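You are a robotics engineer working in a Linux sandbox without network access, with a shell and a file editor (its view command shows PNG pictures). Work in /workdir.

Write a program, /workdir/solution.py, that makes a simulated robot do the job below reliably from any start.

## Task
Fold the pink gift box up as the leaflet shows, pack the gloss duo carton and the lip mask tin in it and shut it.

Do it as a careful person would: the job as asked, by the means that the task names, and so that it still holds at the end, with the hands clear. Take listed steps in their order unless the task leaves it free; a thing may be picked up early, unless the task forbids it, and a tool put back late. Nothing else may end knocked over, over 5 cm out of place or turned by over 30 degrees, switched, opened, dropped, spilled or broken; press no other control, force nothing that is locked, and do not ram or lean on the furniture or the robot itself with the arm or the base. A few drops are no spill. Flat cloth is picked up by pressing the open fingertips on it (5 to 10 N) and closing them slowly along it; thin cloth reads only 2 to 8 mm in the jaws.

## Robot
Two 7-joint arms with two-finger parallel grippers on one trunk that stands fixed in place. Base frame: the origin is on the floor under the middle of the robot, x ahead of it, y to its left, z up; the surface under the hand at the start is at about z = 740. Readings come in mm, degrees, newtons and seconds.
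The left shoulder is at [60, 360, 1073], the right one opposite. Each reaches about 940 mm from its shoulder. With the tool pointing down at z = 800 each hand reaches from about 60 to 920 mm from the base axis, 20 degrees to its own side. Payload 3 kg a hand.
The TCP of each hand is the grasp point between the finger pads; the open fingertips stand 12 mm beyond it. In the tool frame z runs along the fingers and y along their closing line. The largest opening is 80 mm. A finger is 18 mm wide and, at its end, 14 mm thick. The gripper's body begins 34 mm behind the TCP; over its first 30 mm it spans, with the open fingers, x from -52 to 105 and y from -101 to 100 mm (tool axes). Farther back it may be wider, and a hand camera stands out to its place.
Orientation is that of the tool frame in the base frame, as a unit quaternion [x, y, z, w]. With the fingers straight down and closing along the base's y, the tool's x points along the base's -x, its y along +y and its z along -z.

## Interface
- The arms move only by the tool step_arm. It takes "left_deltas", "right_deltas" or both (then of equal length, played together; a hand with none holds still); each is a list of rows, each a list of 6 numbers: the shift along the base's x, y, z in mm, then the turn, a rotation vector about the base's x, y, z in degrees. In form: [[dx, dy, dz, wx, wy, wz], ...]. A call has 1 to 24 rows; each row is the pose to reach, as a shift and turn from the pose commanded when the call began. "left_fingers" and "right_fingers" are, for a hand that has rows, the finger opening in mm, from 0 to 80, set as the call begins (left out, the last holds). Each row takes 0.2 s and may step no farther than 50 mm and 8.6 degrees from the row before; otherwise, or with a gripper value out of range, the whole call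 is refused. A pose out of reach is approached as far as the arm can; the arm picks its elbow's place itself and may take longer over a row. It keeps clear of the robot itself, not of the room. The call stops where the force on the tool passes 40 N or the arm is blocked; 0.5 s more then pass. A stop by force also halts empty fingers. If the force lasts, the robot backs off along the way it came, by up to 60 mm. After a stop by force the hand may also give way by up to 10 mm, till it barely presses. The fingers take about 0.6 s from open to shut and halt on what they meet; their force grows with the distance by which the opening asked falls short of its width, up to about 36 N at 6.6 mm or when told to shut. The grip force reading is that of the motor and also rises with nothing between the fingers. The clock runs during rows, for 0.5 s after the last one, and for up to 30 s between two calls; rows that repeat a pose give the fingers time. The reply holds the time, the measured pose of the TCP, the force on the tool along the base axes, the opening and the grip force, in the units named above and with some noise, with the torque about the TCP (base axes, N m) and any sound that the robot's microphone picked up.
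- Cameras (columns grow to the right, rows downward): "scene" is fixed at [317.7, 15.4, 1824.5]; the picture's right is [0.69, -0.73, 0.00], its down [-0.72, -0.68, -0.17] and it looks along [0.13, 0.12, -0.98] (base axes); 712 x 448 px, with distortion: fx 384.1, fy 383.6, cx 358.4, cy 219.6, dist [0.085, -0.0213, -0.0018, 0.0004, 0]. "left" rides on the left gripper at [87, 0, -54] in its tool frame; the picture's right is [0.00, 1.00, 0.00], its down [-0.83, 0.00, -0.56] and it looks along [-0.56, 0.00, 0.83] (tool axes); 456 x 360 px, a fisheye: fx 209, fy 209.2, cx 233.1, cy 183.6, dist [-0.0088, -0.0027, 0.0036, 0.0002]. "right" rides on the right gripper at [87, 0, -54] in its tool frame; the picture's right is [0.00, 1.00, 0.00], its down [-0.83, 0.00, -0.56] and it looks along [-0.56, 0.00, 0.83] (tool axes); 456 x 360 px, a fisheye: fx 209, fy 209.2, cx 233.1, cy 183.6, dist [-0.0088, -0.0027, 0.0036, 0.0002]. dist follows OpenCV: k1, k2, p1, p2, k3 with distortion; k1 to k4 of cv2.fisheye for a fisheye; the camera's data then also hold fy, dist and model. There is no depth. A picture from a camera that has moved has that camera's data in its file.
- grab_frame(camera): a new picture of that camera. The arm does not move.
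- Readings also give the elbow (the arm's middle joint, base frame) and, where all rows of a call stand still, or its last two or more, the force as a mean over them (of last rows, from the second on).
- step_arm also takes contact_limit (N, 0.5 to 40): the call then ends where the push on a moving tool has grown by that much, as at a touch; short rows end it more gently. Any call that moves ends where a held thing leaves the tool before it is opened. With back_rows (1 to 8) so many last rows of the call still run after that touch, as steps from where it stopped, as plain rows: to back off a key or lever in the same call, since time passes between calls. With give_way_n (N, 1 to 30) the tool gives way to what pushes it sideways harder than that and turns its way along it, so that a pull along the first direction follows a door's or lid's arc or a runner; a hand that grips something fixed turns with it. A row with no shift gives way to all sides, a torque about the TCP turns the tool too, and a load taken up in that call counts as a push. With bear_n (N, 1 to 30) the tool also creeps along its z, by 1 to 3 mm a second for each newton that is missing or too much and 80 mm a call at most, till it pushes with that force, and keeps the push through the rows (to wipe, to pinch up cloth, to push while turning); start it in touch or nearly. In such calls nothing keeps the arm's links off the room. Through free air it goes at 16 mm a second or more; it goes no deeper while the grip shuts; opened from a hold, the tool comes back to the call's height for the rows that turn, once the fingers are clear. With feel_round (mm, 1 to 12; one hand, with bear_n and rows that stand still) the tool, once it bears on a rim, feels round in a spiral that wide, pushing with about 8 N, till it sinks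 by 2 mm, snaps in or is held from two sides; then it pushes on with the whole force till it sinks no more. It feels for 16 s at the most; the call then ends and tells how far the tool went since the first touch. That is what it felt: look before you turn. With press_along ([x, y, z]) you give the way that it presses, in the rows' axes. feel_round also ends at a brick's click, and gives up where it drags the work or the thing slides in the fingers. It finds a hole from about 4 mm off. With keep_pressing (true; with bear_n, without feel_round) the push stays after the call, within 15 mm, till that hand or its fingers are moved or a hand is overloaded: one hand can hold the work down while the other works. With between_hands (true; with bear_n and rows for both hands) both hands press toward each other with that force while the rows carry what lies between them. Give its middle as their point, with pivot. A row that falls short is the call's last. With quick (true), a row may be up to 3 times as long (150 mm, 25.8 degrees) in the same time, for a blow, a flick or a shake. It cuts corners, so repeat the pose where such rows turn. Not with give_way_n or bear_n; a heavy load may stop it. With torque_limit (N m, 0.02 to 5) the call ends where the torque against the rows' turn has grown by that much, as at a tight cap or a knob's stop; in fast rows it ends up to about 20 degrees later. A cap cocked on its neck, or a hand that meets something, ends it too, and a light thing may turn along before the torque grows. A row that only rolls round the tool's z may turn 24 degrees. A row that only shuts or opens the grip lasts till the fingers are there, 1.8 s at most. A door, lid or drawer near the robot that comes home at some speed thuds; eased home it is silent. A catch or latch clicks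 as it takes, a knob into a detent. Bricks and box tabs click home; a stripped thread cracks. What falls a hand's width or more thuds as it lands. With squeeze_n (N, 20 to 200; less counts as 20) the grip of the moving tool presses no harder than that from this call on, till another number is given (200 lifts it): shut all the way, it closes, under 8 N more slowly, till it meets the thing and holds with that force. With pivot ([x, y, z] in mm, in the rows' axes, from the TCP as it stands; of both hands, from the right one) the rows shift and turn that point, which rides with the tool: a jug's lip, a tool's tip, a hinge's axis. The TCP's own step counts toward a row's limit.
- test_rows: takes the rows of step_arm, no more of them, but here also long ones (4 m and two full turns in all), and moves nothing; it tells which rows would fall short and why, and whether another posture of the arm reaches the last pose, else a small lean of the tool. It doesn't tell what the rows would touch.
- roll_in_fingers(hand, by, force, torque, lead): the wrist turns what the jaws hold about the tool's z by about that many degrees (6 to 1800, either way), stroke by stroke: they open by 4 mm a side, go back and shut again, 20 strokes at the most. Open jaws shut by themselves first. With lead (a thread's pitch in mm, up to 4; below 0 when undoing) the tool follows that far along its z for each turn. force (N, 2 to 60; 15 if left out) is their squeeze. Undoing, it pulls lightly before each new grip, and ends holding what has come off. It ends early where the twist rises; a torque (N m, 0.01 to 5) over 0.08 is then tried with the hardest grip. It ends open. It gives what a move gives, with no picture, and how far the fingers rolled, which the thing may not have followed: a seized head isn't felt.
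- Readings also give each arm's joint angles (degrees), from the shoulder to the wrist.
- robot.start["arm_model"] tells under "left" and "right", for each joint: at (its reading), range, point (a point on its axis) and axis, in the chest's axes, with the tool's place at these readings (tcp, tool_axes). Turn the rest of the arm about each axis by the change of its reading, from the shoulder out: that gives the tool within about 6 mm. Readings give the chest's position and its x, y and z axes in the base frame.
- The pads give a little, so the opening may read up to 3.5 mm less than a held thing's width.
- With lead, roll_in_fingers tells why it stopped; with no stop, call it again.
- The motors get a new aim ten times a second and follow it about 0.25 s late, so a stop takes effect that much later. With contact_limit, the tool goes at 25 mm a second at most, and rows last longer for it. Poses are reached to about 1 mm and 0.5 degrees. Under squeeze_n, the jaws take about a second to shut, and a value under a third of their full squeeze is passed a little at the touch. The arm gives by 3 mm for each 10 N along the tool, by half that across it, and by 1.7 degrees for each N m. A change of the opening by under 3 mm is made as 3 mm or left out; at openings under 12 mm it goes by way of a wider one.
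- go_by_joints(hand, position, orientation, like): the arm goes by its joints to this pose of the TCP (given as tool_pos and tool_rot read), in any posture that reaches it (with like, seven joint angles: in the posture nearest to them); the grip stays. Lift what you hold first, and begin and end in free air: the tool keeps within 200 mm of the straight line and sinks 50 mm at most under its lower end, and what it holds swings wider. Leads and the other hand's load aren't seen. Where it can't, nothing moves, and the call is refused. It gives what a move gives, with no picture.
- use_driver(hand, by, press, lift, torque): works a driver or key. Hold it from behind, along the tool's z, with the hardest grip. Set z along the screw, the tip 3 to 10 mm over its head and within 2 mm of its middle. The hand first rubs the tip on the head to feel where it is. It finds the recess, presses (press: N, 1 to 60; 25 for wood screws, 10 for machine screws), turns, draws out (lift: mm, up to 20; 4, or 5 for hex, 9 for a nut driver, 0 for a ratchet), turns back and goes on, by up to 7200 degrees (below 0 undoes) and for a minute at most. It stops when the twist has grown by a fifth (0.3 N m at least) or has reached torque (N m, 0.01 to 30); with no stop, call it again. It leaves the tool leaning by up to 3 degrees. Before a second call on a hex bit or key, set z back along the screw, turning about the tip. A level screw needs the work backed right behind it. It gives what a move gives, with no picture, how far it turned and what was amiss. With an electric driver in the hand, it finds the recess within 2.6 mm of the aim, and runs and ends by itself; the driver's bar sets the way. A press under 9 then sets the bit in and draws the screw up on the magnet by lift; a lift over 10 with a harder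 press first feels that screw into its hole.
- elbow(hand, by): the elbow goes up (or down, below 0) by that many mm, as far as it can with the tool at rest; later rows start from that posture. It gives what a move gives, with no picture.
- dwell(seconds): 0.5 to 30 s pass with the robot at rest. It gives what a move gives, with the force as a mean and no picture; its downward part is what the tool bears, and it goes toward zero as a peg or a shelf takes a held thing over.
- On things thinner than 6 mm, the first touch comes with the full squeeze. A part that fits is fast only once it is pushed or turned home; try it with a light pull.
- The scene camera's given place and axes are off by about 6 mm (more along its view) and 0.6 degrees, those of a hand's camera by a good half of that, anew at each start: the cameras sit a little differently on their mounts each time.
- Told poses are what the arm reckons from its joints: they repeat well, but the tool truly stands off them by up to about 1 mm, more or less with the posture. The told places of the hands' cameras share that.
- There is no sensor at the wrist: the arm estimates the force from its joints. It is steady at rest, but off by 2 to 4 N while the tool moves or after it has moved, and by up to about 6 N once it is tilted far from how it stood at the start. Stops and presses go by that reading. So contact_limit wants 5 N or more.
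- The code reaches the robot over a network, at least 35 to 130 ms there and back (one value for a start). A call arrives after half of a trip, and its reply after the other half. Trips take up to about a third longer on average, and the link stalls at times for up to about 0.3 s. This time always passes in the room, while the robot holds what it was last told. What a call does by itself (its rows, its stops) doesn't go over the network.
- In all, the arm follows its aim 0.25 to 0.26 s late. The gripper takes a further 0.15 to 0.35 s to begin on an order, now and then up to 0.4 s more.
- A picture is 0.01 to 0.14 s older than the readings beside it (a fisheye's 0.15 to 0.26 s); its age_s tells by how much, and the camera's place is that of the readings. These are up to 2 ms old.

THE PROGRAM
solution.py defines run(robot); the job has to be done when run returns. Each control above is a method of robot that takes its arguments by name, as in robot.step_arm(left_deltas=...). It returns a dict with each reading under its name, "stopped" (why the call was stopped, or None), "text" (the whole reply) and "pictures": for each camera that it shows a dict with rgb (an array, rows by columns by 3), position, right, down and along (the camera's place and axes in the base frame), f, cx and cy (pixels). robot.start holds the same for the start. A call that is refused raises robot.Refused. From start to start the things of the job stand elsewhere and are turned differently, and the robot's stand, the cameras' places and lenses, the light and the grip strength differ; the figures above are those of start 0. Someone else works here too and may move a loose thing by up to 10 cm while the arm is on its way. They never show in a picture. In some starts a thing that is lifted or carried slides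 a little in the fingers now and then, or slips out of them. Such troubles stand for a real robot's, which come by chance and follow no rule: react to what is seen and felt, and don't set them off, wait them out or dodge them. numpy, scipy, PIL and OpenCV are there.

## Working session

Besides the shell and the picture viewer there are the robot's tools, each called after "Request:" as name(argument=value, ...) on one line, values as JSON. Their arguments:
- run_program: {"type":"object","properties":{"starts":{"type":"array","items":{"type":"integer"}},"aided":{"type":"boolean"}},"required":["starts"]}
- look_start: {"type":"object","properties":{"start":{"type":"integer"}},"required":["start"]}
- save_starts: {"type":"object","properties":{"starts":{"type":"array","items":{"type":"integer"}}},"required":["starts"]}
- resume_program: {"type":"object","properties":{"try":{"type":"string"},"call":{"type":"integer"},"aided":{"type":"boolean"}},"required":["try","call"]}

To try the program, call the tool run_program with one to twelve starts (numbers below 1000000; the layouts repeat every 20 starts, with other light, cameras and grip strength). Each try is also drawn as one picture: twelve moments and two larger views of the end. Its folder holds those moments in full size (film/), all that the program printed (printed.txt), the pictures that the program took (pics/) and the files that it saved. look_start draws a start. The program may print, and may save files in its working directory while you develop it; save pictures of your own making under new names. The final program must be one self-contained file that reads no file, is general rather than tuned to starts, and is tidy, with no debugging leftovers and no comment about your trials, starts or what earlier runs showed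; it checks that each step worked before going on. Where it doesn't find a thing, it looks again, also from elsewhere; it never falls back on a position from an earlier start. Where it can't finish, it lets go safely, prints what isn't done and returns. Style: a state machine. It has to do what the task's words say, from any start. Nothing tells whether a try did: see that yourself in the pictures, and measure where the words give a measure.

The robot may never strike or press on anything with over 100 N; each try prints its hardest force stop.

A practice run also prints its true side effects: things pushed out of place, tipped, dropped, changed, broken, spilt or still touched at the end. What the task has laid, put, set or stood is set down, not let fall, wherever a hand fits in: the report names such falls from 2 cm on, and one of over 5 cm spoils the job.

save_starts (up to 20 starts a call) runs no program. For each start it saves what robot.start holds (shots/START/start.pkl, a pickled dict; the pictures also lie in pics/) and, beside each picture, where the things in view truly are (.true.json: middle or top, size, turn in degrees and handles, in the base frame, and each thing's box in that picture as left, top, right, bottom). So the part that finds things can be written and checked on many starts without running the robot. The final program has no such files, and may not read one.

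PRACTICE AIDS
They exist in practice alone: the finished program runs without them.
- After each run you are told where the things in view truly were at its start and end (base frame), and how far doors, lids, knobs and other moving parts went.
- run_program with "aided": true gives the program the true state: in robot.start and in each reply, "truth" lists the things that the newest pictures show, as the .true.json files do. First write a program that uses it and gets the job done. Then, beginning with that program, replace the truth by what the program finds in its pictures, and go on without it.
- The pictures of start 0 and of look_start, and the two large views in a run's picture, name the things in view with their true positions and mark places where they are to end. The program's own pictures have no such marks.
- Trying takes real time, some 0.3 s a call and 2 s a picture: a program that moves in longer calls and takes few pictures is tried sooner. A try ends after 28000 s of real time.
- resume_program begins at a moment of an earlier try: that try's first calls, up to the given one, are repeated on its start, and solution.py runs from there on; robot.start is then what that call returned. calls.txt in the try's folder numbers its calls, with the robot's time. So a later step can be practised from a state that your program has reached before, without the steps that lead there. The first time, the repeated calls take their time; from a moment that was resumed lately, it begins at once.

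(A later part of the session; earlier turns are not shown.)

Request:
run_program(starts=[22,27,31,32,33,34,35,36,37,38], aided=true)

```text
start 22: the program ran to its end; ended at 737 s after 398 calls; force stops 0; side effects: none; picture: runs/082_start22/film.png
truly, at the start (base frame, mm): pink gift box middle [534.0, 218.0, 741.0], turned 156.0 degrees; gloss duo carton middle [548.0, 523.0, 749.0], turned -50.0 degrees; pink gift box inside top [533.0, 216.0, 743.0], turned 156.0 degrees; lip mask tin middle [487.0, -190.0, 749.0], turned -99.0 degrees; pink gift box left lid wing middle [544.0, -13.0, 741.0], turned to 0.0 degrees (shut 90.0, open 0.0); pink gift box lid flap middle [411.0, -53.0, 741.0], turned to 0.0 degrees (shut 90.0, open 0.0); pink gift box lid middle [450.0, 33.0, 741.0], turned to 0.0 degrees (shut 90.0, open 0.0); pink gift box left back ear middle [595.0, 77.0, 741.0], turned to 0.0 degrees (shut 90.0, open 0.0); pink gift box back wall middle [491.0, 123.0, 741.0], turned to -0.0 degrees (shut 90.0, open 0.0); pink gift box right lid wing middle [354.0, 73.0, 741.0], turned to 0.0 degrees (shut 90.0, open 0.0); pink gift box right front ear middle [474.0, 362.0, 741.0], turned to -0.0 degrees (shut 90.0, open 0.0); pink gift box right back ear middle [387.0, 171.0, 741.0], turned to 0.0 degrees (shut 90.0, open 0.0); pink gift box right side middle [430.0, 265.0, 741.0], turned to 0.0 degrees (shut 90.0, open 0.0); pink gift box left side middle [638.0, 171.0, 741.0], turned to 0.0 degrees (shut 90.0, open 0.0); pink gift box wall top middle [587.0, 337.0, 741.0], turned to -0.0 degrees (shut 90.0, open 0.0); pink gift box inner wall middle [598.0, 360.0, 741.0], turned to 0.0 degrees (shut 90.0, open 0.0)
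truly, at the end (base frame, mm): pink gift box inside top [540.0, 173.0, 743.0], turned -179.0 degrees; pink gift box wall top middle [539.0, 253.0, 786.0], turned to 95.0 degrees (shut 90.0, open 0.0); pink gift box front wall middle [539.0, 257.0, 764.0], turned to 89.4 degrees (shut 90.0, open 0.0); pink gift box inner wall middle [539.0, 249.0, 764.0], turned to 84.1 degrees (shut 90.0, open 0.0); pink gift box lid flap middle [539.0, 245.0, 763.0], turned to 85.1 degrees (shut 90.0, open 0.0); pink gift box lid middle [540.0, 168.0, 784.0], turned to 94.5 degrees (shut 90.0, open 0.0); pink gift box left side middle [632.0, 176.0, 764.0], turned to 89.8 degrees (shut 90.0, open 0.0); pink gift box right lid wing middle [453.0, 169.0, 767.0], turned to 90.9 degrees (shut 90.0, open 0.0); pink gift box right side middle [449.0, 174.0, 764.0], turned to 89.8 degrees (shut 90.0, open 0.0); pink gift box back wall middle [541.0, 92.0, 764.0], turned to 87.3 degrees (shut 90.0, open 0.0); gift box leaflet middle [814.0, 154.0, 873.0], turned -96.0 degrees
truly, parts that move: pink gift box left lid wing turns from 90 (shut) to 0 (open) degrees: 0 at the start, 0 to 165.9 on the way, 95.6 at the end; pink gift box lid flap turns from 90 (shut) to 0 (open) degrees: 0 at the start, 0 to 97.2 on the way, 85.1 at the end; pink gift box lid turns from 90 (shut) to 0 (open) degrees: 0 at the start, -0.5 to 94.5 on the way, 94.5 at the end; pink gift box left back ear turns from 90 (shut) to 0 (open) degrees: 0 at the start, -18.1 to 147.6 on the way, 89.4 at the end; pink gift box back wall turns from 90 (shut) to 0 (open) degrees: -0 at the start, -1.2 to 90.6 on the way, 87.3 at the end; pink gift box right lid wing turns from 90 (shut) to 0 (open) degrees: 0 at the start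, 0 to 158.3 on the way, 90.9 at the end; pink gift box right front ear turns from 90 (shut) to 0 (open) degrees: -0 at the start, -23.4 to 150 on the way, 89.6 at the end; pink gift box right back ear turns from 90 (shut) to 0 (open) degrees: 0 at the start, -23.7 to 146.8 on the way, 89.4 at the end
DONE 398

start 27: the program ran to its end; ended at 708 s after 392 calls; force stops 0; side effects: none; picture: runs/082_start27/film.png
truly, at the start (base frame, mm): pink gift box middle [613.0, -3.0, 741.0], turned -13.0 degrees; gloss duo carton middle [491.0, 360.0, 749.0], turned -19.0 degrees; pink gift box inside top [613.0, -1.0, 743.0], turned -13.0 degrees; lip mask tin middle [583.0, -324.0, 749.0], turned -105.0 degrees; pink gift box inner wall middle [578.0, -155.0, 741.0], turned to 0.0 degrees (shut 90.0, open 0.0); pink gift box lid middle [658.0, 195.0, 741.0], turned to 0.0 degrees (shut 90.0, open 0.0); pink gift box left lid wing middle [558.0, 221.0, 741.0], turned to 0.0 degrees (shut 90.0, open 0.0); pink gift box right front ear middle [700.0, -133.0, 741.0], turned to -0.0 degrees (shut 90.0, open 0.0); pink gift box wall top middle [583.0, -130.0, 741.0], turned to -0.0 degrees (shut 90.0, open 0.0); pink gift box front wall middle [589.0, -105.0, 741.0], turned to -0.0 degrees (shut 90.0, open 0.0); pink gift box back wall middle [636.0, 99.0, 741.0], turned to -0.0 degrees (shut 90.0, open 0.0); pink gift box lid flap middle [680.0, 287.0, 741.0], turned to 0.0 degrees (shut 90.0, open 0.0); pink gift box left back ear middle [525.0, 124.0, 741.0], turned to 0.0 degrees (shut 90.0, open 0.0); pink gift box right lid wing middle [761.0, 175.0, 741.0], turned to 0.0 degrees (shut 90.0, open 0.0); pink gift box right side middle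 [724.0, -29.0, 741.0], turned to 0.0 degrees (shut 90.0, open 0.0); pink gift box left front ear middle [478.0, -81.0, 741.0], turned to -0.0 degrees (shut 90.0, open 0.0)
truly, at the end (base frame, mm): pink gift box inside top [574.0, -171.0, 743.0], turned 0.0 degrees; pink gift box wall top middle [574.0, -251.0, 786.0], turned to 94.9 degrees (shut 90.0, open 0.0); pink gift box front wall middle [574.0, -254.0, 764.0], turned to 89.4 degrees (shut 90.0, open 0.0); pink gift box inner wall middle [574.0, -247.0, 764.0], turned to 84.2 degrees (shut 90.0, open 0.0); pink gift box lid flap middle [574.0, -243.0, 764.0], turned to 85.1 degrees (shut 90.0, open 0.0); pink gift box lid middle [574.0, -165.0, 784.0], turned to 94.5 degrees (shut 90.0, open 0.0); pink gift box right side middle [665.0, -172.0, 764.0], turned to 89.8 degrees (shut 90.0, open 0.0); pink gift box left lid wing middle [488.0, -168.0, 767.0], turned to 93.4 degrees (shut 90.0, open 0.0); pink gift box left side middle [482.0, -173.0, 764.0], turned to 89.8 degrees (shut 90.0, open 0.0); pink gift box back wall middle [573.0, -90.0, 764.0], turned to 87.3 degrees (shut 90.0, open 0.0); gift box leaflet middle [922.0, 88.0, 873.0], turned -108.0 degrees
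truly, parts that move: pink gift box inner wall turns from 90 (shut) to 0 (open) degrees: 0 at the start, -1 to 108.6 on the way, 84.2 at the end; pink gift box lid turns from 90 (shut) to 0 (open) degrees: 0 at the start, -0.5 to 94.5 on the way, 94.5 at the end; pink gift box left lid wing turns from 90 (shut) to 0 (open) degrees: 0 at the start, 0 to 162.4 on the way, 93.4 at the end; pink gift box right front ear turns from 90 (shut) to 0 (open) degrees: -0 at the start, -17.1 to 147.3 on the way, 89.6 at the end; pink gift box wall top turns from 90 (shut) to 0 (open) degrees: -0 at the start, -0 to 134.5 on the way, 94.9 at the end; pink gift box front wall turns from 90 (shut) to 0 (open) degrees: -0 at the start, -0.1 to 90.7 on the way, 89.4 at the end; pink gift box back wall turns from 90 (shut) to 0 (open) degrees: -0 at the start, -1.1 to 90.5 on the way, 87.3 at the end; pink gift box lid flap turns from 90 (shut) to 0 (open) degrees: 0 at the start, 0 to 98.2 on the way, 85.1 at the end
DONE 392

start 31: the program ran to its end; ended at 740 s after 402 calls; force stops 0; side effects: none; picture: runs/082_start31/film.png
truly, at the start (base frame, mm): pink gift box middle [500.0, 187.0, 741.0], turned 169.0 degrees; gloss duo carton middle [529.0, 467.0, 749.0], turned 159.0 degrees; pink gift box inside top [499.0, 185.0, 743.0], turned 169.0 degrees; lip mask tin middle [512.0, -273.0, 749.0], turned -89.0 degrees; pink gift box left lid wing middle [562.0, -35.0, 741.0], turned to 0.0 degrees (shut 90.0, open 0.0); pink gift box left back ear middle [592.0, 64.0, 741.0], turned to 0.0 degrees (shut 90.0, open 0.0); pink gift box lid middle [461.0, -12.0, 741.0], turned to 0.0 degrees (shut 90.0, open 0.0); pink gift box back wall middle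 [480.0, 85.0, 741.0], turned to -0.0 degrees (shut 90.0, open 0.0); pink gift box lid flap middle [443.0, -105.0, 741.0], turned to 0.0 degrees (shut 90.0, open 0.0); pink gift box left side middle [612.0, 165.0, 741.0], turned to 0.0 degrees (shut 90.0, open 0.0); gift box leaflet middle [833.0, 70.0, 873.0], turned -107.0 degrees; pink gift box inner wall middle [530.0, 340.0, 741.0], turned to 0.0 degrees (shut 90.0, open 0.0); pink gift box wall top middle [525.0, 315.0, 741.0], turned to -0.0 degrees (shut 90.0, open 0.0); pink gift box right lid wing middle [358.0, 5.0, 741.0], turned to 0.0 degrees (shut 90.0, open 0.0); pink gift box front wall middle [520.0, 289.0, 741.0], turned to -0.0 degrees (shut 90.0, open 0.0); pink gift box right front ear middle [408.0, 314.0, 741.0], turned to -0.0 degrees (shut 90.0, open 0.0)
truly, at the end (base frame, mm): pink gift box inside top [528.0, 172.0, 743.0], turned -179.0 degrees; pink gift box wall top middle [527.0, 253.0, 786.0], turned to 95.0 degrees (shut 90.0, open 0.0); pink gift box front wall middle [527.0, 256.0, 764.0], turned to 89.4 degrees (shut 90.0, open 0.0); pink gift box inner wall middle [527.0, 249.0, 764.0], turned to 84.1 degrees (shut 90.0, open 0.0); pink gift box lid flap middle [528.0, 244.0, 762.0], turned to 84.4 degrees (shut 90.0, open 0.0); pink gift box lid middle [529.0, 167.0, 783.0], turned to 95.1 degrees (shut 90.0, open 0.0); pink gift box left side middle [620.0, 175.0, 764.0], turned to 89.8 degrees (shut 90.0, open 0.0); pink gift box right side middle [437.0, 173.0, 764.0], turned to 89.8 degrees (shut 90.0, open 0.0); pink gift box back wall middle [529.0, 92.0, 764.0], turned to 87.4 degrees (shut 90.0, open 0.0); gift box leaflet middle [833.0, 70.0, 873.0], turned -107.0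 degrees; dishtowel middle [724.0, 726.0, 759.0], its own corners [[697.0, 811.0, 743.0], [618.0, 653.0, 743.0], [812.0, 635.0, 743.0], [760.0, 862.0, 743.0]], 31% lying open
truly, parts that move: pink gift box left lid wing turns from 90 (shut) to 0 (open) degrees: 0 at the start, 0 to 164.7 on the way, 95 at the end; pink gift box left back ear turns from 90 (shut) to 0 (open) degrees: 0 at the start, -15.4 to 146.5 on the way, 89.4 at the end; pink gift box lid turns from 90 (shut) to 0 (open) degrees: 0 at the start, -0.5 to 95.1 on the way, 95.1 at the end; pink gift box back wall turns from 90 (shut) to 0 (open) degrees: -0 at the start, -1.1 to 90.5 on the way, 87.4 at the end; pink gift box lid flap turns from 90 (shut) to 0 (open) degrees: 0 at the start, 0 to 97.5 on the way, 84.4 at the end; pink gift box left side turns from 90 (shut) to 0 (open) degrees: 0 at the start, 0 to 143.4 on the way, 89.8 at the end; pink gift box inner wall turns from 90 (shut) to 0 (open) degrees: 0 at the start, -2.5 to 108.9 on the way, 84.1 at the end; pink gift box wall top turns from 90 (shut) to 0 (open) degrees: -0 at the start, -0 to 134.5 on the way, 95 at the end
Trouble at 'pack': the fingers do not pass round the gloss duo carton
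DONE 402

start 32: the program ran to its end; ended at 755 s after 404 calls; force stops 0; side effects: none; picture: runs/082_start32/film.png
truly, at the start (base frame, mm): pink gift box middle [505.0, 116.0, 741.0], turned -163.0 degrees; gloss duo carton middle [535.0, 415.0, 749.0], turned -82.0 degrees; pink gift box inside top [505.0, 114.0, 743.0], turned -163.0 degrees; lip mask tin middle [521.0, -297.0, 749.0], turned -97.0 degrees; pink gift box left front ear middle [584.0, 251.0, 741.0], turned to -0.0 degrees (shut 90.0, open 0.0); pink gift box inner wall middle [460.0, 265.0, 741.0], turned to 0.0 degrees (shut 90.0, open 0.0); pink gift box wall top middle [468.0, 241.0, 741.0], turned to -0.0 degrees (shut 90.0, open 0.0); pink gift box front wall middle [475.0, 216.0, 741.0], turned to -0.0 degrees (shut 90.0, open 0.0); pink gift box lid flap middle [589.0, -170.0, 741.0], turned to 0.0 degrees (shut 90.0, open 0.0); pink gift box lid middle [562.0, -79.0, 741.0], turned to 0.0 degrees (shut 90.0, open 0.0); pink gift box right lid wing middle [463.0, -111.0, 741.0], turned to 0.0 degrees (shut 90.0, open 0.0); pink gift box left side middle [614.0, 148.0, 741.0], turned to 0.0 degrees (shut 90.0, open 0.0); pink gift box left lid wing middle [663.0, -52.0, 741.0], turned to 0.0 degrees (shut 90.0, open 0.0); pink gift box back wall middle [534.0, 16.0, 741.0], turned to -0.0 degrees (shut 90.0, open 0.0); pink gift box right back ear middle [425.0, -16.0, 741.0], turned to 0.0 degrees (shut 90.0, open 0.0); pink gift box right front ear middle [365.0, 186.0, 741.0], turned to -0.0 degrees (shut 90.0, open 0.0)
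truly, at the end (base frame, mm): pink gift box inside top [565.0, 173.0, 743.0], turned -179.0 degrees; pink gift box wall top middle [564.0, 253.0, 786.0], turned to 94.8 degrees (shut 90.0, open 0.0); pink gift box front wall middle [564.0, 256.0, 764.0], turned to 89.4 degrees (shut 90.0, open 0.0); pink gift box inner wall middle [564.0, 249.0, 764.0], turned to 84.4 degrees (shut 90.0, open 0.0); pink gift box lid flap middle [565.0, 245.0, 763.0], turned to 84.9 degrees (shut 90.0, open 0.0); pink gift box lid middle [565.0, 168.0, 784.0], turned to 94.6 degrees (shut 90.0, open 0.0); pink gift box left side middle [657.0, 176.0, 764.0], turned to 89.8 degrees (shut 90.0, open 0.0); pink gift box right side middle [474.0, 173.0, 764.0], turned to 89.8 degrees (shut 90.0, open 0.0); pink gift box right lid wing middle [479.0, 169.0, 767.0], turned to 90.3 degrees (shut 90.0, open 0.0); pink gift box back wall middle [566.0, 92.0, 764.0], turned to 87.3 degrees (shut 90.0, open 0.0); gift box leaflet middle [821.0, 32.0, 873.0], turned -90.0 degrees; dishtowel middle [724.0, 676.0, 759.0], its own corners [[697.0, 761.0, 743.0], [618.0, 603.0, 743.0], [812.0, 585.0, 743.0], [760.0, 812.0, 743.0]], 31% lying open
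truly, parts that move: pink gift box left front ear turns from 90 (shut) to 0 (open) degrees: -0 at the start, -16.8 to 148.3 on the way, 89.6 at the end; pink gift box inner wall turns from 90 (shut) to 0 (open) degrees: 0 at the start, -1.1 to 108.5 on the way, 84.4 at the end; pink gift box wall top turns from 90 (shut) to 0 (open) degrees: -0 at the start, -0 to 133 on the way, 94.8 at the end; pink gift box front wall turns from 90 (shut) to 0 (open) degrees: -0 at the start, -0.1 to 90.6 on the way, 89.4 at the end; pink gift box lid flap turns from 90 (shut) to 0 (open) degrees: 0 at the start, 0 to 98 on the way, 84.9 at the end; pink gift box lid turns from 90 (shut) to 0 (open) degrees: 0 at the start, -0.5 to 94.6 on the way, 94.6 at the end; pink gift box right lid wing turns from 90 (shut) to 0 (open) degrees: 0 at the start, 0 to 156.6 on the way, 90.3 at the end; pink gift box left side turns from 90 (shut) to 0 (open) degrees: 0 at the start, 0 to 143.9 on the way, 89.8 at the end
DONE 404

start 33: the program ran to its end; ended at 728 s after 402 calls; force stops 8, the hardest at 54 N; side effects: none; picture: runs/082_start33/film.png
truly, at the start (base frame, mm): pink gift box middle [504.0, 50.0, 741.0], turned -179.0 degrees; gloss duo carton middle [447.0, 317.0, 749.0], turned -33.0 degrees; pink gift box inside top [505.0, 48.0, 743.0], turned -179.0 degrees; lip mask tin middle [417.0, -308.0, 749.0], turned -103.0 degrees; pink gift box lid flap middle [509.0, -248.0, 741.0], turned to 0.0 degrees (shut 90.0, open 0.0); pink gift box inner wall middle [502.0, 205.0, 741.0], turned to 0.0 degrees (shut 90.0, open 0.0); pink gift box lid middle [507.0, -154.0, 741.0], turned to 0.0 degrees (shut 90.0, open 0.0); pink gift box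 wall top middle [503.0, 180.0, 741.0], turned to -0.0 degrees (shut 90.0, open 0.0); pink gift box left lid wing middle [612.0, -155.0, 741.0], turned to 0.0 degrees (shut 90.0, open 0.0); pink gift box front wall middle [503.0, 154.0, 741.0], turned to -0.0 degrees (shut 90.0, open 0.0); pink gift box right front ear middle [389.0, 155.0, 741.0], turned to -0.0 degrees (shut 90.0, open 0.0); pink gift box right lid wing middle [403.0, -158.0, 741.0], turned to 0.0 degrees (shut 90.0, open 0.0); pink gift box back wall middle [506.0, -55.0, 741.0], turned to -0.0 degrees (shut 90.0, open 0.0); pink gift box left front ear middle [617.0, 158.0, 741.0], turned to -0.0 degrees (shut 90.0, open 0.0); pink gift box left back ear middle [620.0, -52.0, 741.0], turned to 0.0 degrees (shut 90.0, open 0.0); pink gift box right side middle [390.0, 48.0, 741.0], turned to 0.0 degrees (shut 90.0, open 0.0)
truly, at the end (base frame, mm): pink gift box middle [499.0, 36.0, 741.0], turned 179.0 degrees; gloss duo carton middle [532.0, 169.0, 773.0], turned -90.0 degrees; pink gift box inside top [499.0, 34.0, 743.0], turned 179.0 degrees; lip mask tin middle [451.0, -346.0, 749.0], turned -103.0 degrees; pink gift box wall top middle [500.0, 114.0, 787.0], turned to 89.9 degrees (shut 90.0, open 0.0); pink gift box inner wall middle [500.0, 110.0, 764.0], turned to 89.2 degrees (shut 90.0, open 0.0); pink gift box front wall middle [500.0, 118.0, 764.0], turned to 89.4 degrees (shut 90.0, open 0.0); pink gift box left front ear middle [564.0, 113.0, 764.0], turned to 89.6 degrees (shut 90.0, open 0.0); pink gift box right front ear middle [437.0, 115.0, 764.0], turned to 89.6 degrees (shut 90.0, open 0.0); pink gift box left side middle [591.0, 34.0, 764.0], turned to 89.2 degrees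 (shut 90.0, open 0.0); pink gift box right side middle [407.0, 37.0, 764.0], turned to 89.2 degrees (shut 90.0, open 0.0); pink gift box lid flap middle [494.0, -231.0, 840.0], turned to 54.0 degrees (shut 90.0, open 0.0); pink gift box left back ear middle [564.0, -46.0, 764.0], turned to 84.9 degrees (shut 90.0, open 0.0); pink gift box right back ear middle [431.0, -43.0, 764.0], turned to 85.7 degrees (shut 90.0, open 0.0); pink gift box back wall middle [497.0, -66.0, 751.0], turned to 24.7 degrees (shut 90.0, open 0.0); pink gift box lid middle [495.0, -157.0, 791.0], turned to -0.9 degrees (shut 90.0, open 0.0)
truly, parts that move: pink gift box lid flap turns from 90 (shut) to 0 (open) degrees: 0 at the start, 0 to 96.6 on the way, 54 at the end; pink gift box inner wall turns from 90 (shut) to 0 (open) degrees: 0 at the start, -1.2 to 109 on the way, 89.2 at the end; pink gift box lid turns from 90 (shut) to 0 (open) degrees: 0 at the start, -0.9 to 12.4 on the way, -0.9 at the end; pink gift box wall top turns from 90 (shut) to 0 (open) degrees: -0 at the start, -0 to 133 on the way, 89.9 at the end; pink gift box left lid wing turns from 90 (shut) to 0 (open) degrees: 0 at the start, 0 to 163.6 on the way, 94.8 at the end; pink gift box front wall turns from 90 (shut) to 0 (open) degrees: -0 at the start, -0.1 to 90.5 on the way, 89.4 at the end; pink gift box right front ear turns from 90 (shut) to 0 (open) degrees: -0 at the start, -21.7 to 148.6 on the way, 89.6 at the end; pink gift box right lid wing turns from 90 (shut) to 0 (open) degrees: 0 at the start, 0 to 158.3 on the way, 91.6 at the end
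Trouble at 'pack': the box is away from its station
Trouble at 'pack': the arm stopped in row 5 (left hand): the force on the tool passed its limit at 44 N (the 
Trouble at 'pack': the arm stopped in row 5 (left hand): the force on the tool passed its limit at 44 N (the 
Trouble at 'pack': the arm stopped in row 5 (left hand): the force on the tool passed its limit at 52 N (the 
Trouble at 'pack': the arm stopped in row 5 (left hand): the force on the tool passed its limit at 43 N (the 
Trouble at 'pack': the arm stopped in row 5 (left hand): the force on the tool passed its limit at 44 N (the 
Trouble at 'pack': the arm stopped in row 5 (left hand): the force on the tool passed its limit at 52 N (the 
Trouble at 'pack': the arm stopped in row 5 (left hand): the force on the tool passed its limit at 52 N (the 
Trouble at 'pack': the arm stopped in row 5 (left hand): the force on the tool passed its limit at 54 N (the 
402 GiveUp('the arm stopped in row 5 (left hand): the force on the tool passed its limit at 54 N (the readings are from after the stop); the commanded pose is now the measured one') [('run', 101), ('run', 89)]

start 34: the program ran to its end; ended at 369 s after 208 calls; force stops 0; side effects: none; picture: runs/082_start34/film.png
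truly, at the start (base frame, mm): pink gift box middle [618.0, 93.0, 741.0], turned -150.0 degrees; gloss duo carton middle [650.0, 458.0, 749.0], turned -35.0 degrees; pink gift box inside top [619.0, 92.0, 743.0], turned -150.0 degrees; lip mask tin middle [585.0, -233.0, 749.0], turned -124.0 degrees; pink gift box right lid wing middle [633.0, -137.0, 741.0], turned to 0.0 degrees (shut 90.0, open 0.0); pink gift box inner wall middle [539.0, 227.0, 741.0], turned to 0.0 degrees (shut 90.0, open 0.0); pink gift box wall top middle [552.0, 205.0, 741.0], turned to -0.0 degrees (shut 90.0, open 0.0); pink gift box right back ear middle [572.0, -54.0, 741.0], turned to 0.0 degrees (shut 90.0, open 0.0); pink gift box lid middle [721.0, -82.0, 741.0], turned to 0.0 degrees (shut 90.0, open 0.0); pink gift box lid flap middle [769.0, -164.0, 741.0], turned to 0.0 degrees (shut 90.0, open 0.0); pink gift box left front ear middle [663.0, 243.0, 741.0], turned to -0.0 degrees (shut 90.0, open 0.0); pink gift box front wall middle [565.0, 183.0, 741.0], turned to -0.0 degrees (shut 90.0, open 0.0); pink gift box back wall middle [671.0, 3.0, 741.0], turned to -0.0 degrees (shut 90.0, open 0.0); pink gift box right front ear middle [466.0, 128.0, 741.0], turned to -0.0 degrees (shut 90.0, open 0.0); pink gift box right side middle [520.0, 35.0, 741.0], turned to 0.0 degrees (shut 90.0, open 0.0); pink gift box left lid wing middle [812.0, -32.0, 741.0], turned to 0.0 degrees (shut 90.0, open 0.0)
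truly, at the end (base frame, mm): pink gift box middle [567.0, 19.0, 742.0], turned -179.0 degrees; gloss duo carton middle [650.0, 458.0, 749.0], turned -35.0 degrees; pink gift box inside top [568.0, 17.0, 743.0], turned -179.0 degrees; lip mask tin middle [569.0, -346.0, 749.0], turned -124.0 degrees; pink gift box lid flap middle [573.0, -279.0, 742.0], turned to 0.2 degrees (shut 90.0, open 0.0); pink gift box inner wall middle [565.0, 175.0, 742.0], turned to -0.7 degrees (shut 90.0, open 0.0); pink gift box lid middle [571.0, -184.0, 741.0], turned to 0.0 degrees (shut 90.0, open 0.0); pink gift box wall top middle [565.0, 149.0, 742.0], turned to -0.3 degrees (shut 90.0, open 0.0); pink gift box left front ear middle [635.0, 101.0, 770.0], turned to 84.8 degrees (shut 90.0, open 0.0); pink gift box left lid wing middle [676.0, -185.0, 742.0], turned to 0.3 degrees (shut 90.0, open 0.0); pink gift box front wall middle [566.0, 123.0, 742.0], turned to 0.5 degrees (shut 90.0, open 0.0); pink gift box right front ear middle [500.0, 98.0, 767.0], turned to 86.0 degrees (shut 90.0, open 0.0); pink gift box right lid wing middle [467.0, -189.0, 742.0], turned to 0.3 degrees (shut 90.0, open 0.0); pink gift box back wall middle [569.0, -85.0, 742.0], turned to -0.0 degrees (shut 90.0, open 0.0); pink gift box left back ear middle [641.0, -60.0, 769.0], turned to 84.4 degrees (shut 90.0, open 0.0); pink gift box right back ear middle [500.0, -63.0, 767.0], turned to 84.8 degrees (shut 90.0, open 0.0)
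truly, parts that move: pink gift box right lid wing turns from 90 (shut) to 0 (open) degrees: 0 at the start, 0 to 0.3 on the way, 0.3 at the end; pink gift box inner wall turns from 90 (shut) to 0 (open) degrees: 0 at the start, -1.1 to 1.6 on the way, -0.7 at the end; pink gift box wall top turns from 90 (shut) to 0 (open) degrees: -0 at the start, -1 to 1 on the way, -0.3 at the end; pink gift box right back ear turns from 90 (shut) to 0 (open) degrees: 0 at the start, -22.8 to 147.2 on the way, 84.8 at the end; pink gift box lid turns from 90 (shut) to 0 (open) degrees: 0 at the start, -0.2 to 0.6 on the way, 0 at the end; pink gift box lid flap turns from 90 (shut) to 0 (open) degrees: 0 at the start, 0 to 0.3 on the way, 0.2 at the end; pink gift box left front ear turns from 90 (shut) to 0 (open) degrees: -0 at the start, -12.5 to 147.2 on the way, 84.8 at the end; pink gift box front wall turns from 90 (shut) to 0 (open) degrees: -0 at the start, -0.1 to 0.7 on the way, 0.5 at the end
208 GiveUp('it did not come about in 5 tries') [('run', 86), ('enter', 81), ('start_roll', 1156), ('begin', 1040)]

start 35: the program ran to its end; ended at 699 s after 380 calls; force stops 1, the hardest at 40 N; side effects: none; picture: runs/082_start35/film.png
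truly, at the start (base frame, mm): pink gift box middle [426.0, 130.0, 741.0], turned -170.0 degrees; gloss duo carton middle [495.0, 460.0, 749.0], turned 48.0 degrees; pink gift box inside top [426.0, 129.0, 743.0], turned -170.0 degrees; lip mask tin middle [441.0, -270.0, 749.0], turned -71.0 degrees; pink gift box lid middle [460.0, -70.0, 741.0], turned to 0.0 degrees (shut 90.0, open 0.0); pink gift box back wall middle [443.0, 28.0, 741.0], turned to -0.0 degrees (shut 90.0, open 0.0); pink gift box left lid wing middle [563.0, -55.0, 741.0], turned to 0.0 degrees (shut 90.0, open 0.0); pink gift box left back ear middle [555.0, 48.0, 741.0], turned to 0.0 degrees (shut 90.0, open 0.0); pink gift box lid flap middle [476.0, -163.0, 741.0], turned to 0.0 degrees (shut 90.0, open 0.0); pink gift box inner wall middle [399.0, 284.0, 741.0], turned to 0.0 degrees (shut 90.0, open 0.0); pink gift box right lid wing middle [358.0, -91.0, 741.0], turned to 0.0 degrees (shut 90.0, open 0.0); pink gift box wall top middle [404.0, 259.0, 741.0], turned to -0.0 degrees (shut 90.0, open 0.0); pink gift box front wall middle [408.0, 233.0, 741.0], turned to -0.0 degrees (shut 90.0, open 0.0); pink gift box right back ear middle [331.0, 9.0, 741.0], turned to 0.0 degrees (shut 90.0, open 0.0); pink gift box left front ear middle [520.0, 255.0, 741.0], turned to -0.0 degrees (shut 90.0, open 0.0); pink gift box left side middle [538.0, 150.0, 741.0], turned to 0.0 degrees (shut 90.0, open 0.0)
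truly, at the end (base frame, mm): pink gift box inside top [481.0, 175.0, 743.0], turned -179.0 degrees; pink gift box wall top middle [480.0, 255.0, 786.0], turned to 95.0 degrees (shut 90.0, open 0.0); pink gift box front wall middle [480.0, 259.0, 764.0], turned to 89.4 degrees (shut 90.0, open 0.0); pink gift box inner wall middle [480.0, 252.0, 764.0], turned to 84.1 degrees (shut 90.0, open 0.0); pink gift box lid flap middle [480.0, 247.0, 764.0], turned to 85.4 degrees (shut 90.0, open 0.0); pink gift box lid middle [481.0, 170.0, 784.0], turned to 94.2 degrees (shut 90.0, open 0.0); pink gift box left side middle [572.0, 178.0, 764.0], turned to 89.8 degrees (shut 90.0, open 0.0); pink gift box right lid wing middle [395.0, 171.0, 767.0], turned to 93.6 degrees (shut 90.0, open 0.0); pink gift box right side middle [389.0, 176.0, 764.0], turned to 89.8 degrees (shut 90.0, open 0.0); pink gift box back wall middle [482.0, 94.0, 764.0], turned to 87.3 degrees (shut 90.0, open 0.0); gift box leaflet middle [746.0, 128.0, 873.0], turned -81.0 degrees; dishtowel middle [674.0, 726.0, 759.0], its own corners [[647.0, 811.0, 743.0], [568.0, 653.0, 743.0], [762.0, 635.0, 743.0], [710.0, 862.0, 743.0]], 31% lying open
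truly, parts that move: pink gift box lid turns from 90 (shut) to 0 (open) degrees: 0 at the start, -0.4 to 94.2 on the way, 94.2 at the end; pink gift box back wall turns from 90 (shut) to 0 (open) degrees: -0 at the start, -1.1 to 90.6 on the way, 87.3 at the end; pink gift box left lid wing turns from 90 (shut) to 0 (open) degrees: 0 at the start, 0 to 166.6 on the way, 96 at the end; pink gift box left back ear turns from 90 (shut) to 0 (open) degrees: 0 at the start, -16.9 to 148 on the way, 89.4 at the end; pink gift box lid flap turns from 90 (shut) to 0 (open) degrees: 0 at the start, 0 to 101.2 on the way, 85.4 at the end; pink gift box inner wall turns from 90 (shut) to 0 (open) degrees: 0 at the start, -2.2 to 109.5 on the way, 84.1 at the end; pink gift box right lid wing turns from 90 (shut) to 0 (open) degrees: 0 at the start, 0 to 162.1 on the way, 93.6 at the end; pink gift box wall top turns from 90 (shut) to 0 (open) degrees: -0 at the start, -0 to 134.5 on the way, 95 at the end
Trouble at 'start_sides': the arm stopped in row 6 (left hand): the force on the tool passed its limit at 40 N (the 
DONE 380

start 36: the program ran to its end; ended at 734 s after 391 calls; force stops 0; side effects: none; picture: runs/082_start36/film.png
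truly, at the start (base frame, mm): pink gift box middle [577.0, 88.0, 741.0], turned -170.0 degrees; gloss duo carton middle [533.0, 395.0, 749.0], turned -150.0 degrees; pink gift box inside top [577.0, 86.0, 743.0], turned -170.0 degrees; lip mask tin middle [514.0, -311.0, 749.0], turned -65.0 degrees; pink gift box right front ear middle [445.0, 172.0, 741.0], turned to -0.0 degrees (shut 90.0, open 0.0); pink gift box inner wall middle [549.0, 241.0, 741.0], turned to 0.0 degrees (shut 90.0, open 0.0); pink gift box wall top middle [553.0, 216.0, 741.0], turned to -0.0 degrees (shut 90.0, open 0.0); pink gift box front wall middle [558.0, 190.0, 741.0], turned to -0.0 degrees (shut 90.0, open 0.0); pink gift box lid middle [613.0, -112.0, 741.0], turned to 0.0 degrees (shut 90.0, open 0.0); pink gift box lid flap middle [630.0, -205.0, 741.0], turned to 0.0 degrees (shut 90.0, open 0.0); pink gift box left lid wing middle [716.0, -97.0, 741.0], turned to 0.0 degrees (shut 90.0, open 0.0); pink gift box right side middle [464.0, 67.0, 741.0], turned to 0.0 degrees (shut 90.0, open 0.0); pink gift box right lid wing middle [511.0, -134.0, 741.0], turned to 0.0 degrees (shut 90.0, open 0.0); pink gift box back wall middle [595.0, -15.0, 741.0], turned to -0.0 degrees (shut 90.0, open 0.0); pink gift box left front ear middle [670.0, 213.0, 741.0], turned to -0.0 degrees (shut 90.0, open 0.0); pink gift box left back ear middle [707.0, 6.0, 741.0], turned to 0.0 degrees (shut 90.0, open 0.0)
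truly, at the end (base frame, mm): pink gift box middle [575.0, 175.0, 741.0], turned -179.0 degrees; pink gift box inside top [575.0, 174.0, 743.0], turned -179.0 degrees; pink gift box wall top middle [573.0, 254.0, 786.0], turned to 95.0 degrees (shut 90.0, open 0.0); pink gift box front wall middle [573.0, 257.0, 764.0], turned to 89.4 degrees (shut 90.0, open 0.0); pink gift box inner wall middle [573.0, 250.0, 764.0], turned to 84.1 degrees (shut 90.0, open 0.0); pink gift box lid flap middle [573.0, 246.0, 763.0], turned to 85.0 degrees (shut 90.0, open 0.0); pink gift box lid middle [575.0, 168.0, 784.0], turned to 94.6 degrees (shut 90.0, open 0.0); pink gift box left side middle [666.0, 177.0, 764.0], turned to 89.8 degrees (shut 90.0, open 0.0); pink gift box right lid wing middle [488.0, 169.0, 767.0], turned to 91.8 degrees (shut 90.0, open 0.0); pink gift box right side middle [483.0, 173.0, 764.0], turned to 89.8 degrees (shut 90.0, open 0.0); pink gift box back wall middle [576.0, 93.0, 764.0], turned to 87.3 degrees (shut 90.0, open 0.0); dishtowel middle [724.0, 676.0, 759.0], its own corners [[697.0, 761.0, 743.0], [618.0, 603.0, 743.0], [812.0, 585.0, 743.0], [760.0, 812.0, 743.0]], 31% lying open; gift box leaflet middle [840.0, 40.0, 873.0], turned -84.0 degrees
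truly, parts that move: pink gift box right front ear turns from 90 (shut) to 0 (open) degrees: -0 at the start, -18.7 to 148.9 on the way, 89.6 at the end; pink gift box inner wall turns from 90 (shut) to 0 (open) degrees: 0 at the start, -2.5 to 107.2 on the way, 84.1 at the end; pink gift box wall top turns from 90 (shut) to 0 (open) degrees: -0 at the start, -0 to 135.6 on the way, 95 at the end; pink gift box front wall turns from 90 (shut) to 0 (open) degrees: -0 at the start, -0.1 to 90.7 on the way, 89.4 at the end; pink gift box lid turns from 90 (shut) to 0 (open) degrees: 0 at the start, -0.5 to 94.6 on the way, 94.6 at the end; pink gift box lid flap turns from 90 (shut) to 0 (open) degrees: 0 at the start, 0 to 97.6 on the way, 85 at the end; pink gift box left lid wing turns from 90 (shut) to 0 (open) degrees: 0 at the start, 0 to 165.1 on the way, 95.2 at the end; pink gift box right side turns from 90 (shut) to 0 (open) degrees: 0 at the start, 0 to 144.7 on the way, 89.8 at the end
DONE 391

start 37: the program ran to its end; ended at 217 s after 146 calls; force stops 0; side effects: none; picture: runs/082_start37/film.png
truly, at the start (base frame, mm): pink gift box middle [470.0, 123.0, 741.0], turned 160.0 degrees; gloss duo carton middle [439.0, 413.0, 749.0], turned -153.0 degrees; pink gift box inside top [469.0, 122.0, 743.0], turned 160.0 degrees; lip mask tin middle [412.0, -236.0, 749.0], turned -93.0 degrees; pink gift box left lid wing middle [496.0, -106.0, 741.0], turned to 0.0 degrees (shut 90.0, open 0.0); pink gift box left back ear middle [541.0, -13.0, 741.0], turned to 0.0 degrees (shut 90.0, open 0.0); pink gift box inner wall middle [524.0, 269.0, 741.0], turned to 0.0 degrees (shut 90.0, open 0.0); pink gift box left side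 middle [577.0, 84.0, 741.0], turned to 0.0 degrees (shut 90.0, open 0.0); pink gift box lid middle [399.0, -67.0, 741.0], turned to 0.0 degrees (shut 90.0, open 0.0); pink gift box wall top middle [515.0, 245.0, 741.0], turned to -0.0 degrees (shut 90.0, open 0.0); pink gift box back wall middle [433.0, 26.0, 741.0], turned to -0.0 degrees (shut 90.0, open 0.0); pink gift box right front ear middle [400.0, 263.0, 741.0], turned to -0.0 degrees (shut 90.0, open 0.0); pink gift box lid flap middle [366.0, -156.0, 741.0], turned to 0.0 degrees (shut 90.0, open 0.0); pink gift box front wall middle [506.0, 221.0, 741.0], turned to -0.0 degrees (shut 90.0, open 0.0); gift box leaflet middle [763.0, 232.0, 873.0], turned -106.0 degrees; pink gift box left front ear middle [614.0, 184.0, 741.0], turned to -0.0 degrees (shut 90.0, open 0.0)
truly, at the end (base frame, mm): pink gift box middle [413.0, 41.0, 742.0], turned -179.0 degrees; gloss duo carton middle [439.0, 413.0, 749.0], turned -153.0 degrees; pink gift box inside top [413.0, 40.0, 743.0], turned -179.0 degrees; lip mask tin middle [423.0, -346.0, 749.0], turned -93.0 degrees; pink gift box inner wall middle [412.0, 197.0, 742.0], turned to -0.0 degrees (shut 90.0, open 0.0); pink gift box lid flap middle [416.0, -256.0, 742.0], turned to 0.1 degrees (shut 90.0, open 0.0); pink gift box wall top middle [412.0, 172.0, 742.0], turned to 0.8 degrees (shut 90.0, open 0.0); pink gift box left front ear middle [508.0, 149.0, 764.0], turned to -1.4 degrees (shut 90.0, open 0.0); pink gift box lid middle [415.0, -162.0, 741.0], turned to 0.0 degrees (shut 90.0, open 0.0); pink gift box front wall middle [412.0, 146.0, 742.0], turned to -0.0 degrees (shut 90.0, open 0.0); pink gift box left lid wing middle [520.0, -164.0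, 742.0], turned to 0.2 degrees (shut 90.0, open 0.0); pink gift box right front ear middle [314.0, 147.0, 763.0], turned to -10.3 degrees (shut 90.0, open 0.0); pink gift box right lid wing middle [311.0, -166.0, 742.0], turned to 0.2 degrees (shut 90.0, open 0.0); pink gift box left back ear middle [510.0, -61.0, 764.0], turned to -1.7 degrees (shut 90.0, open 0.0); pink gift box back wall middle [414.0, -63.0, 742.0], turned to -0.0 degrees (shut 90.0, open 0.0); pink gift box left side middle [508.0, 42.0, 764.0], turned to 82.1 degrees (shut 90.0, open 0.0)
truly, parts that move: pink gift box left lid wing turns from 90 (shut) to 0 (open) degrees: 0 at the start, 0 to 0.3 on the way, 0.2 at the end; pink gift box left back ear turns from 90 (shut) to 0 (open) degrees: 0 at the start, -15.4 to 0.2 on the way, -1.7 at the end; pink gift box inner wall turns from 90 (shut) to 0 (open) degrees: 0 at the start, 0 to 0 on the way, -0 at the end; pink gift box left side turns from 90 (shut) to 0 (open) degrees: 0 at the start, 0 to 143.4 on the way, 82.1 at the end; pink gift box lid turns from 90 (shut) to 0 (open) degrees: 0 at the start, -0.1 to 0 on the way, 0 at the end; pink gift box wall top turns from 90 (shut) to 0 (open) degrees: -0 at the start, -0 to 0.8 on the way, 0.8 at the end; pink gift box back wall turns from 90 (shut) to 0 (open) degrees: -0 at the start, -0 to 0.1 on the way, -0 at the end; pink gift box right front ear turns from 90 (shut) to 0 (open) degrees: -0 at the start, -28 to -0 on the way, -10.3 at the end
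Trouble at 'fold_back_ears': the box is not to be made out
Trouble at 'fold_back_ears': the box is not to be made out
Trouble at 'fold_back_ears': the box is not to be made out
Trouble at 'fold_back_ears': the box is not to be made out
Trouble at 'fold_back_ears': the box is not to be made out
146 GiveUp('it did not come about in 5 tries') [('enter', 81), ('fold_back_ears', 1143), ('fold_ears', 1133), ('begin', 1040)]

start 38: the program ran to its end; ended at 738 s after 410 calls; force stops 0; side effects: none; picture: runs/082_start38/film.png
truly, at the start (base frame, mm): pink gift box middle [507.0, 178.0, 741.0], turned -174.0 degrees; gloss duo carton middle [354.0, 443.0, 749.0], turned 28.0 degrees; pink gift box inside top [507.0, 177.0, 743.0], turned -174.0 degrees; lip mask tin middle [431.0, -209.0, 749.0], turned -72.0 degrees; pink gift box inner wall middle [491.0, 333.0, 741.0], turned to 0.0 degrees (shut 90.0, open 0.0); pink gift box right front ear middle [382.0, 273.0, 741.0], turned to -0.0 degrees (shut 90.0, open 0.0); pink gift box wall top middle [493.0, 308.0, 741.0], turned to -0.0 degrees (shut 90.0, open 0.0); pink gift box front wall middle [496.0, 282.0, 741.0], turned to -0.0 degrees (shut 90.0, open 0.0); pink gift box right lid wing middle [425.0, -38.0, 741.0], turned to 0.0 degrees (shut 90.0, open 0.0); pink gift box right back ear middle [405.0, 63.0, 741.0], turned to 0.0 degrees (shut 90.0, open 0.0); pink gift box lid middle [528.0, -24.0, 741.0], turned to 0.0 degrees (shut 90.0, open 0.0); pink gift box lid flap middle [538.0, -118.0, 741.0], turned to 0.0 degrees (shut 90.0, open 0.0); pink gift box back wall middle [518.0, 75.0, 741.0], turned to -0.0 degrees (shut 90.0, open 0.0); pink gift box right side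 middle [394.0, 166.0, 741.0], turned to 0.0 degrees (shut 90.0, open 0.0); pink gift box left front ear middle [609.0, 297.0, 741.0], turned to -0.0 degrees (shut 90.0, open 0.0); pink gift box left lid wing middle [632.0, -16.0, 741.0], turned to 0.0 degrees (shut 90.0, open 0.0)
truly, at the end (base frame, mm): pink gift box inside top [518.0, 174.0, 743.0], turned -180.0 degrees; pink gift box wall top middle [517.0, 255.0, 786.0], turned to 94.9 degrees (shut 90.0, open 0.0); pink gift box front wall middle [517.0, 258.0, 764.0], turned to 89.4 degrees (shut 90.0, open 0.0); pink gift box inner wall middle [517.0, 251.0, 764.0], turned to 84.3 degrees (shut 90.0, open 0.0); pink gift box lid flap middle [517.0, 246.0, 762.0], turned to 84.4 degrees (shut 90.0, open 0.0); pink gift box lid middle [518.0, 169.0, 783.0], turned to 95.1 degrees (shut 90.0, open 0.0); pink gift box left side middle [609.0, 177.0, 764.0], turned to 89.8 degrees (shut 90.0, open 0.0); pink gift box right side middle [426.0, 175.0, 764.0], turned to 89.8 degrees (shut 90.0, open 0.0); pink gift box right lid wing middle [431.0, 171.0, 766.0], turned to 91.5 degrees (shut 90.0, open 0.0); pink gift box back wall middle [518.0, 93.0, 764.0], turned to 87.4 degrees (shut 90.0, open 0.0); gift box leaflet middle [808.0, 153.0, 873.0], turned -102.0 degrees; dishtowel middle [674.0, 726.0, 759.0], its own corners [[647.0, 811.0, 743.0], [568.0, 653.0, 743.0], [762.0, 635.0, 743.0], [710.0, 862.0, 743.0]], 31% lying open
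truly, parts that move: pink gift box inner wall turns from 90 (shut) to 0 (open) degrees: 0 at the start, -1.2 to 109.2 on the way, 84.3 at the end; pink gift box right front ear turns from 90 (shut) to 0 (open) degrees: -0 at the start, -23.3 to 149.2 on the way, 89.6 at the end; pink gift box wall top turns from 90 (shut) to 0 (open) degrees: -0 at the start, -0 to 133.4 on the way, 94.9 at the end; pink gift box front wall turns from 90 (shut) to 0 (open) degrees: -0 at the start, -0.1 to 90.6 on the way, 89.4 at the end; pink gift box right lid wing turns from 90 (shut) to 0 (open) degrees: 0 at the start, 0 to 158.8 on the way, 91.5 at the end; pink gift box right back ear turns from 90 (shut) to 0 (open) degrees: 0 at the start, -23.7 to 147.2 on the way, 89.4 at the end; pink gift box lid turns from 90 (shut) to 0 (open) degrees: 0 at the start, -0.5 to 95.1 on the way, 95.1 at the end; pink gift box lid flap turns from 90 (shut) to 0 (open) degrees: 0 at the start, 0 to 97.8 on the way, 84.4 at the end
Trouble at 'pack': the arm stopped in row 13 (left hand): the held thing left the tool; the commanded pose is
DONE 410
```

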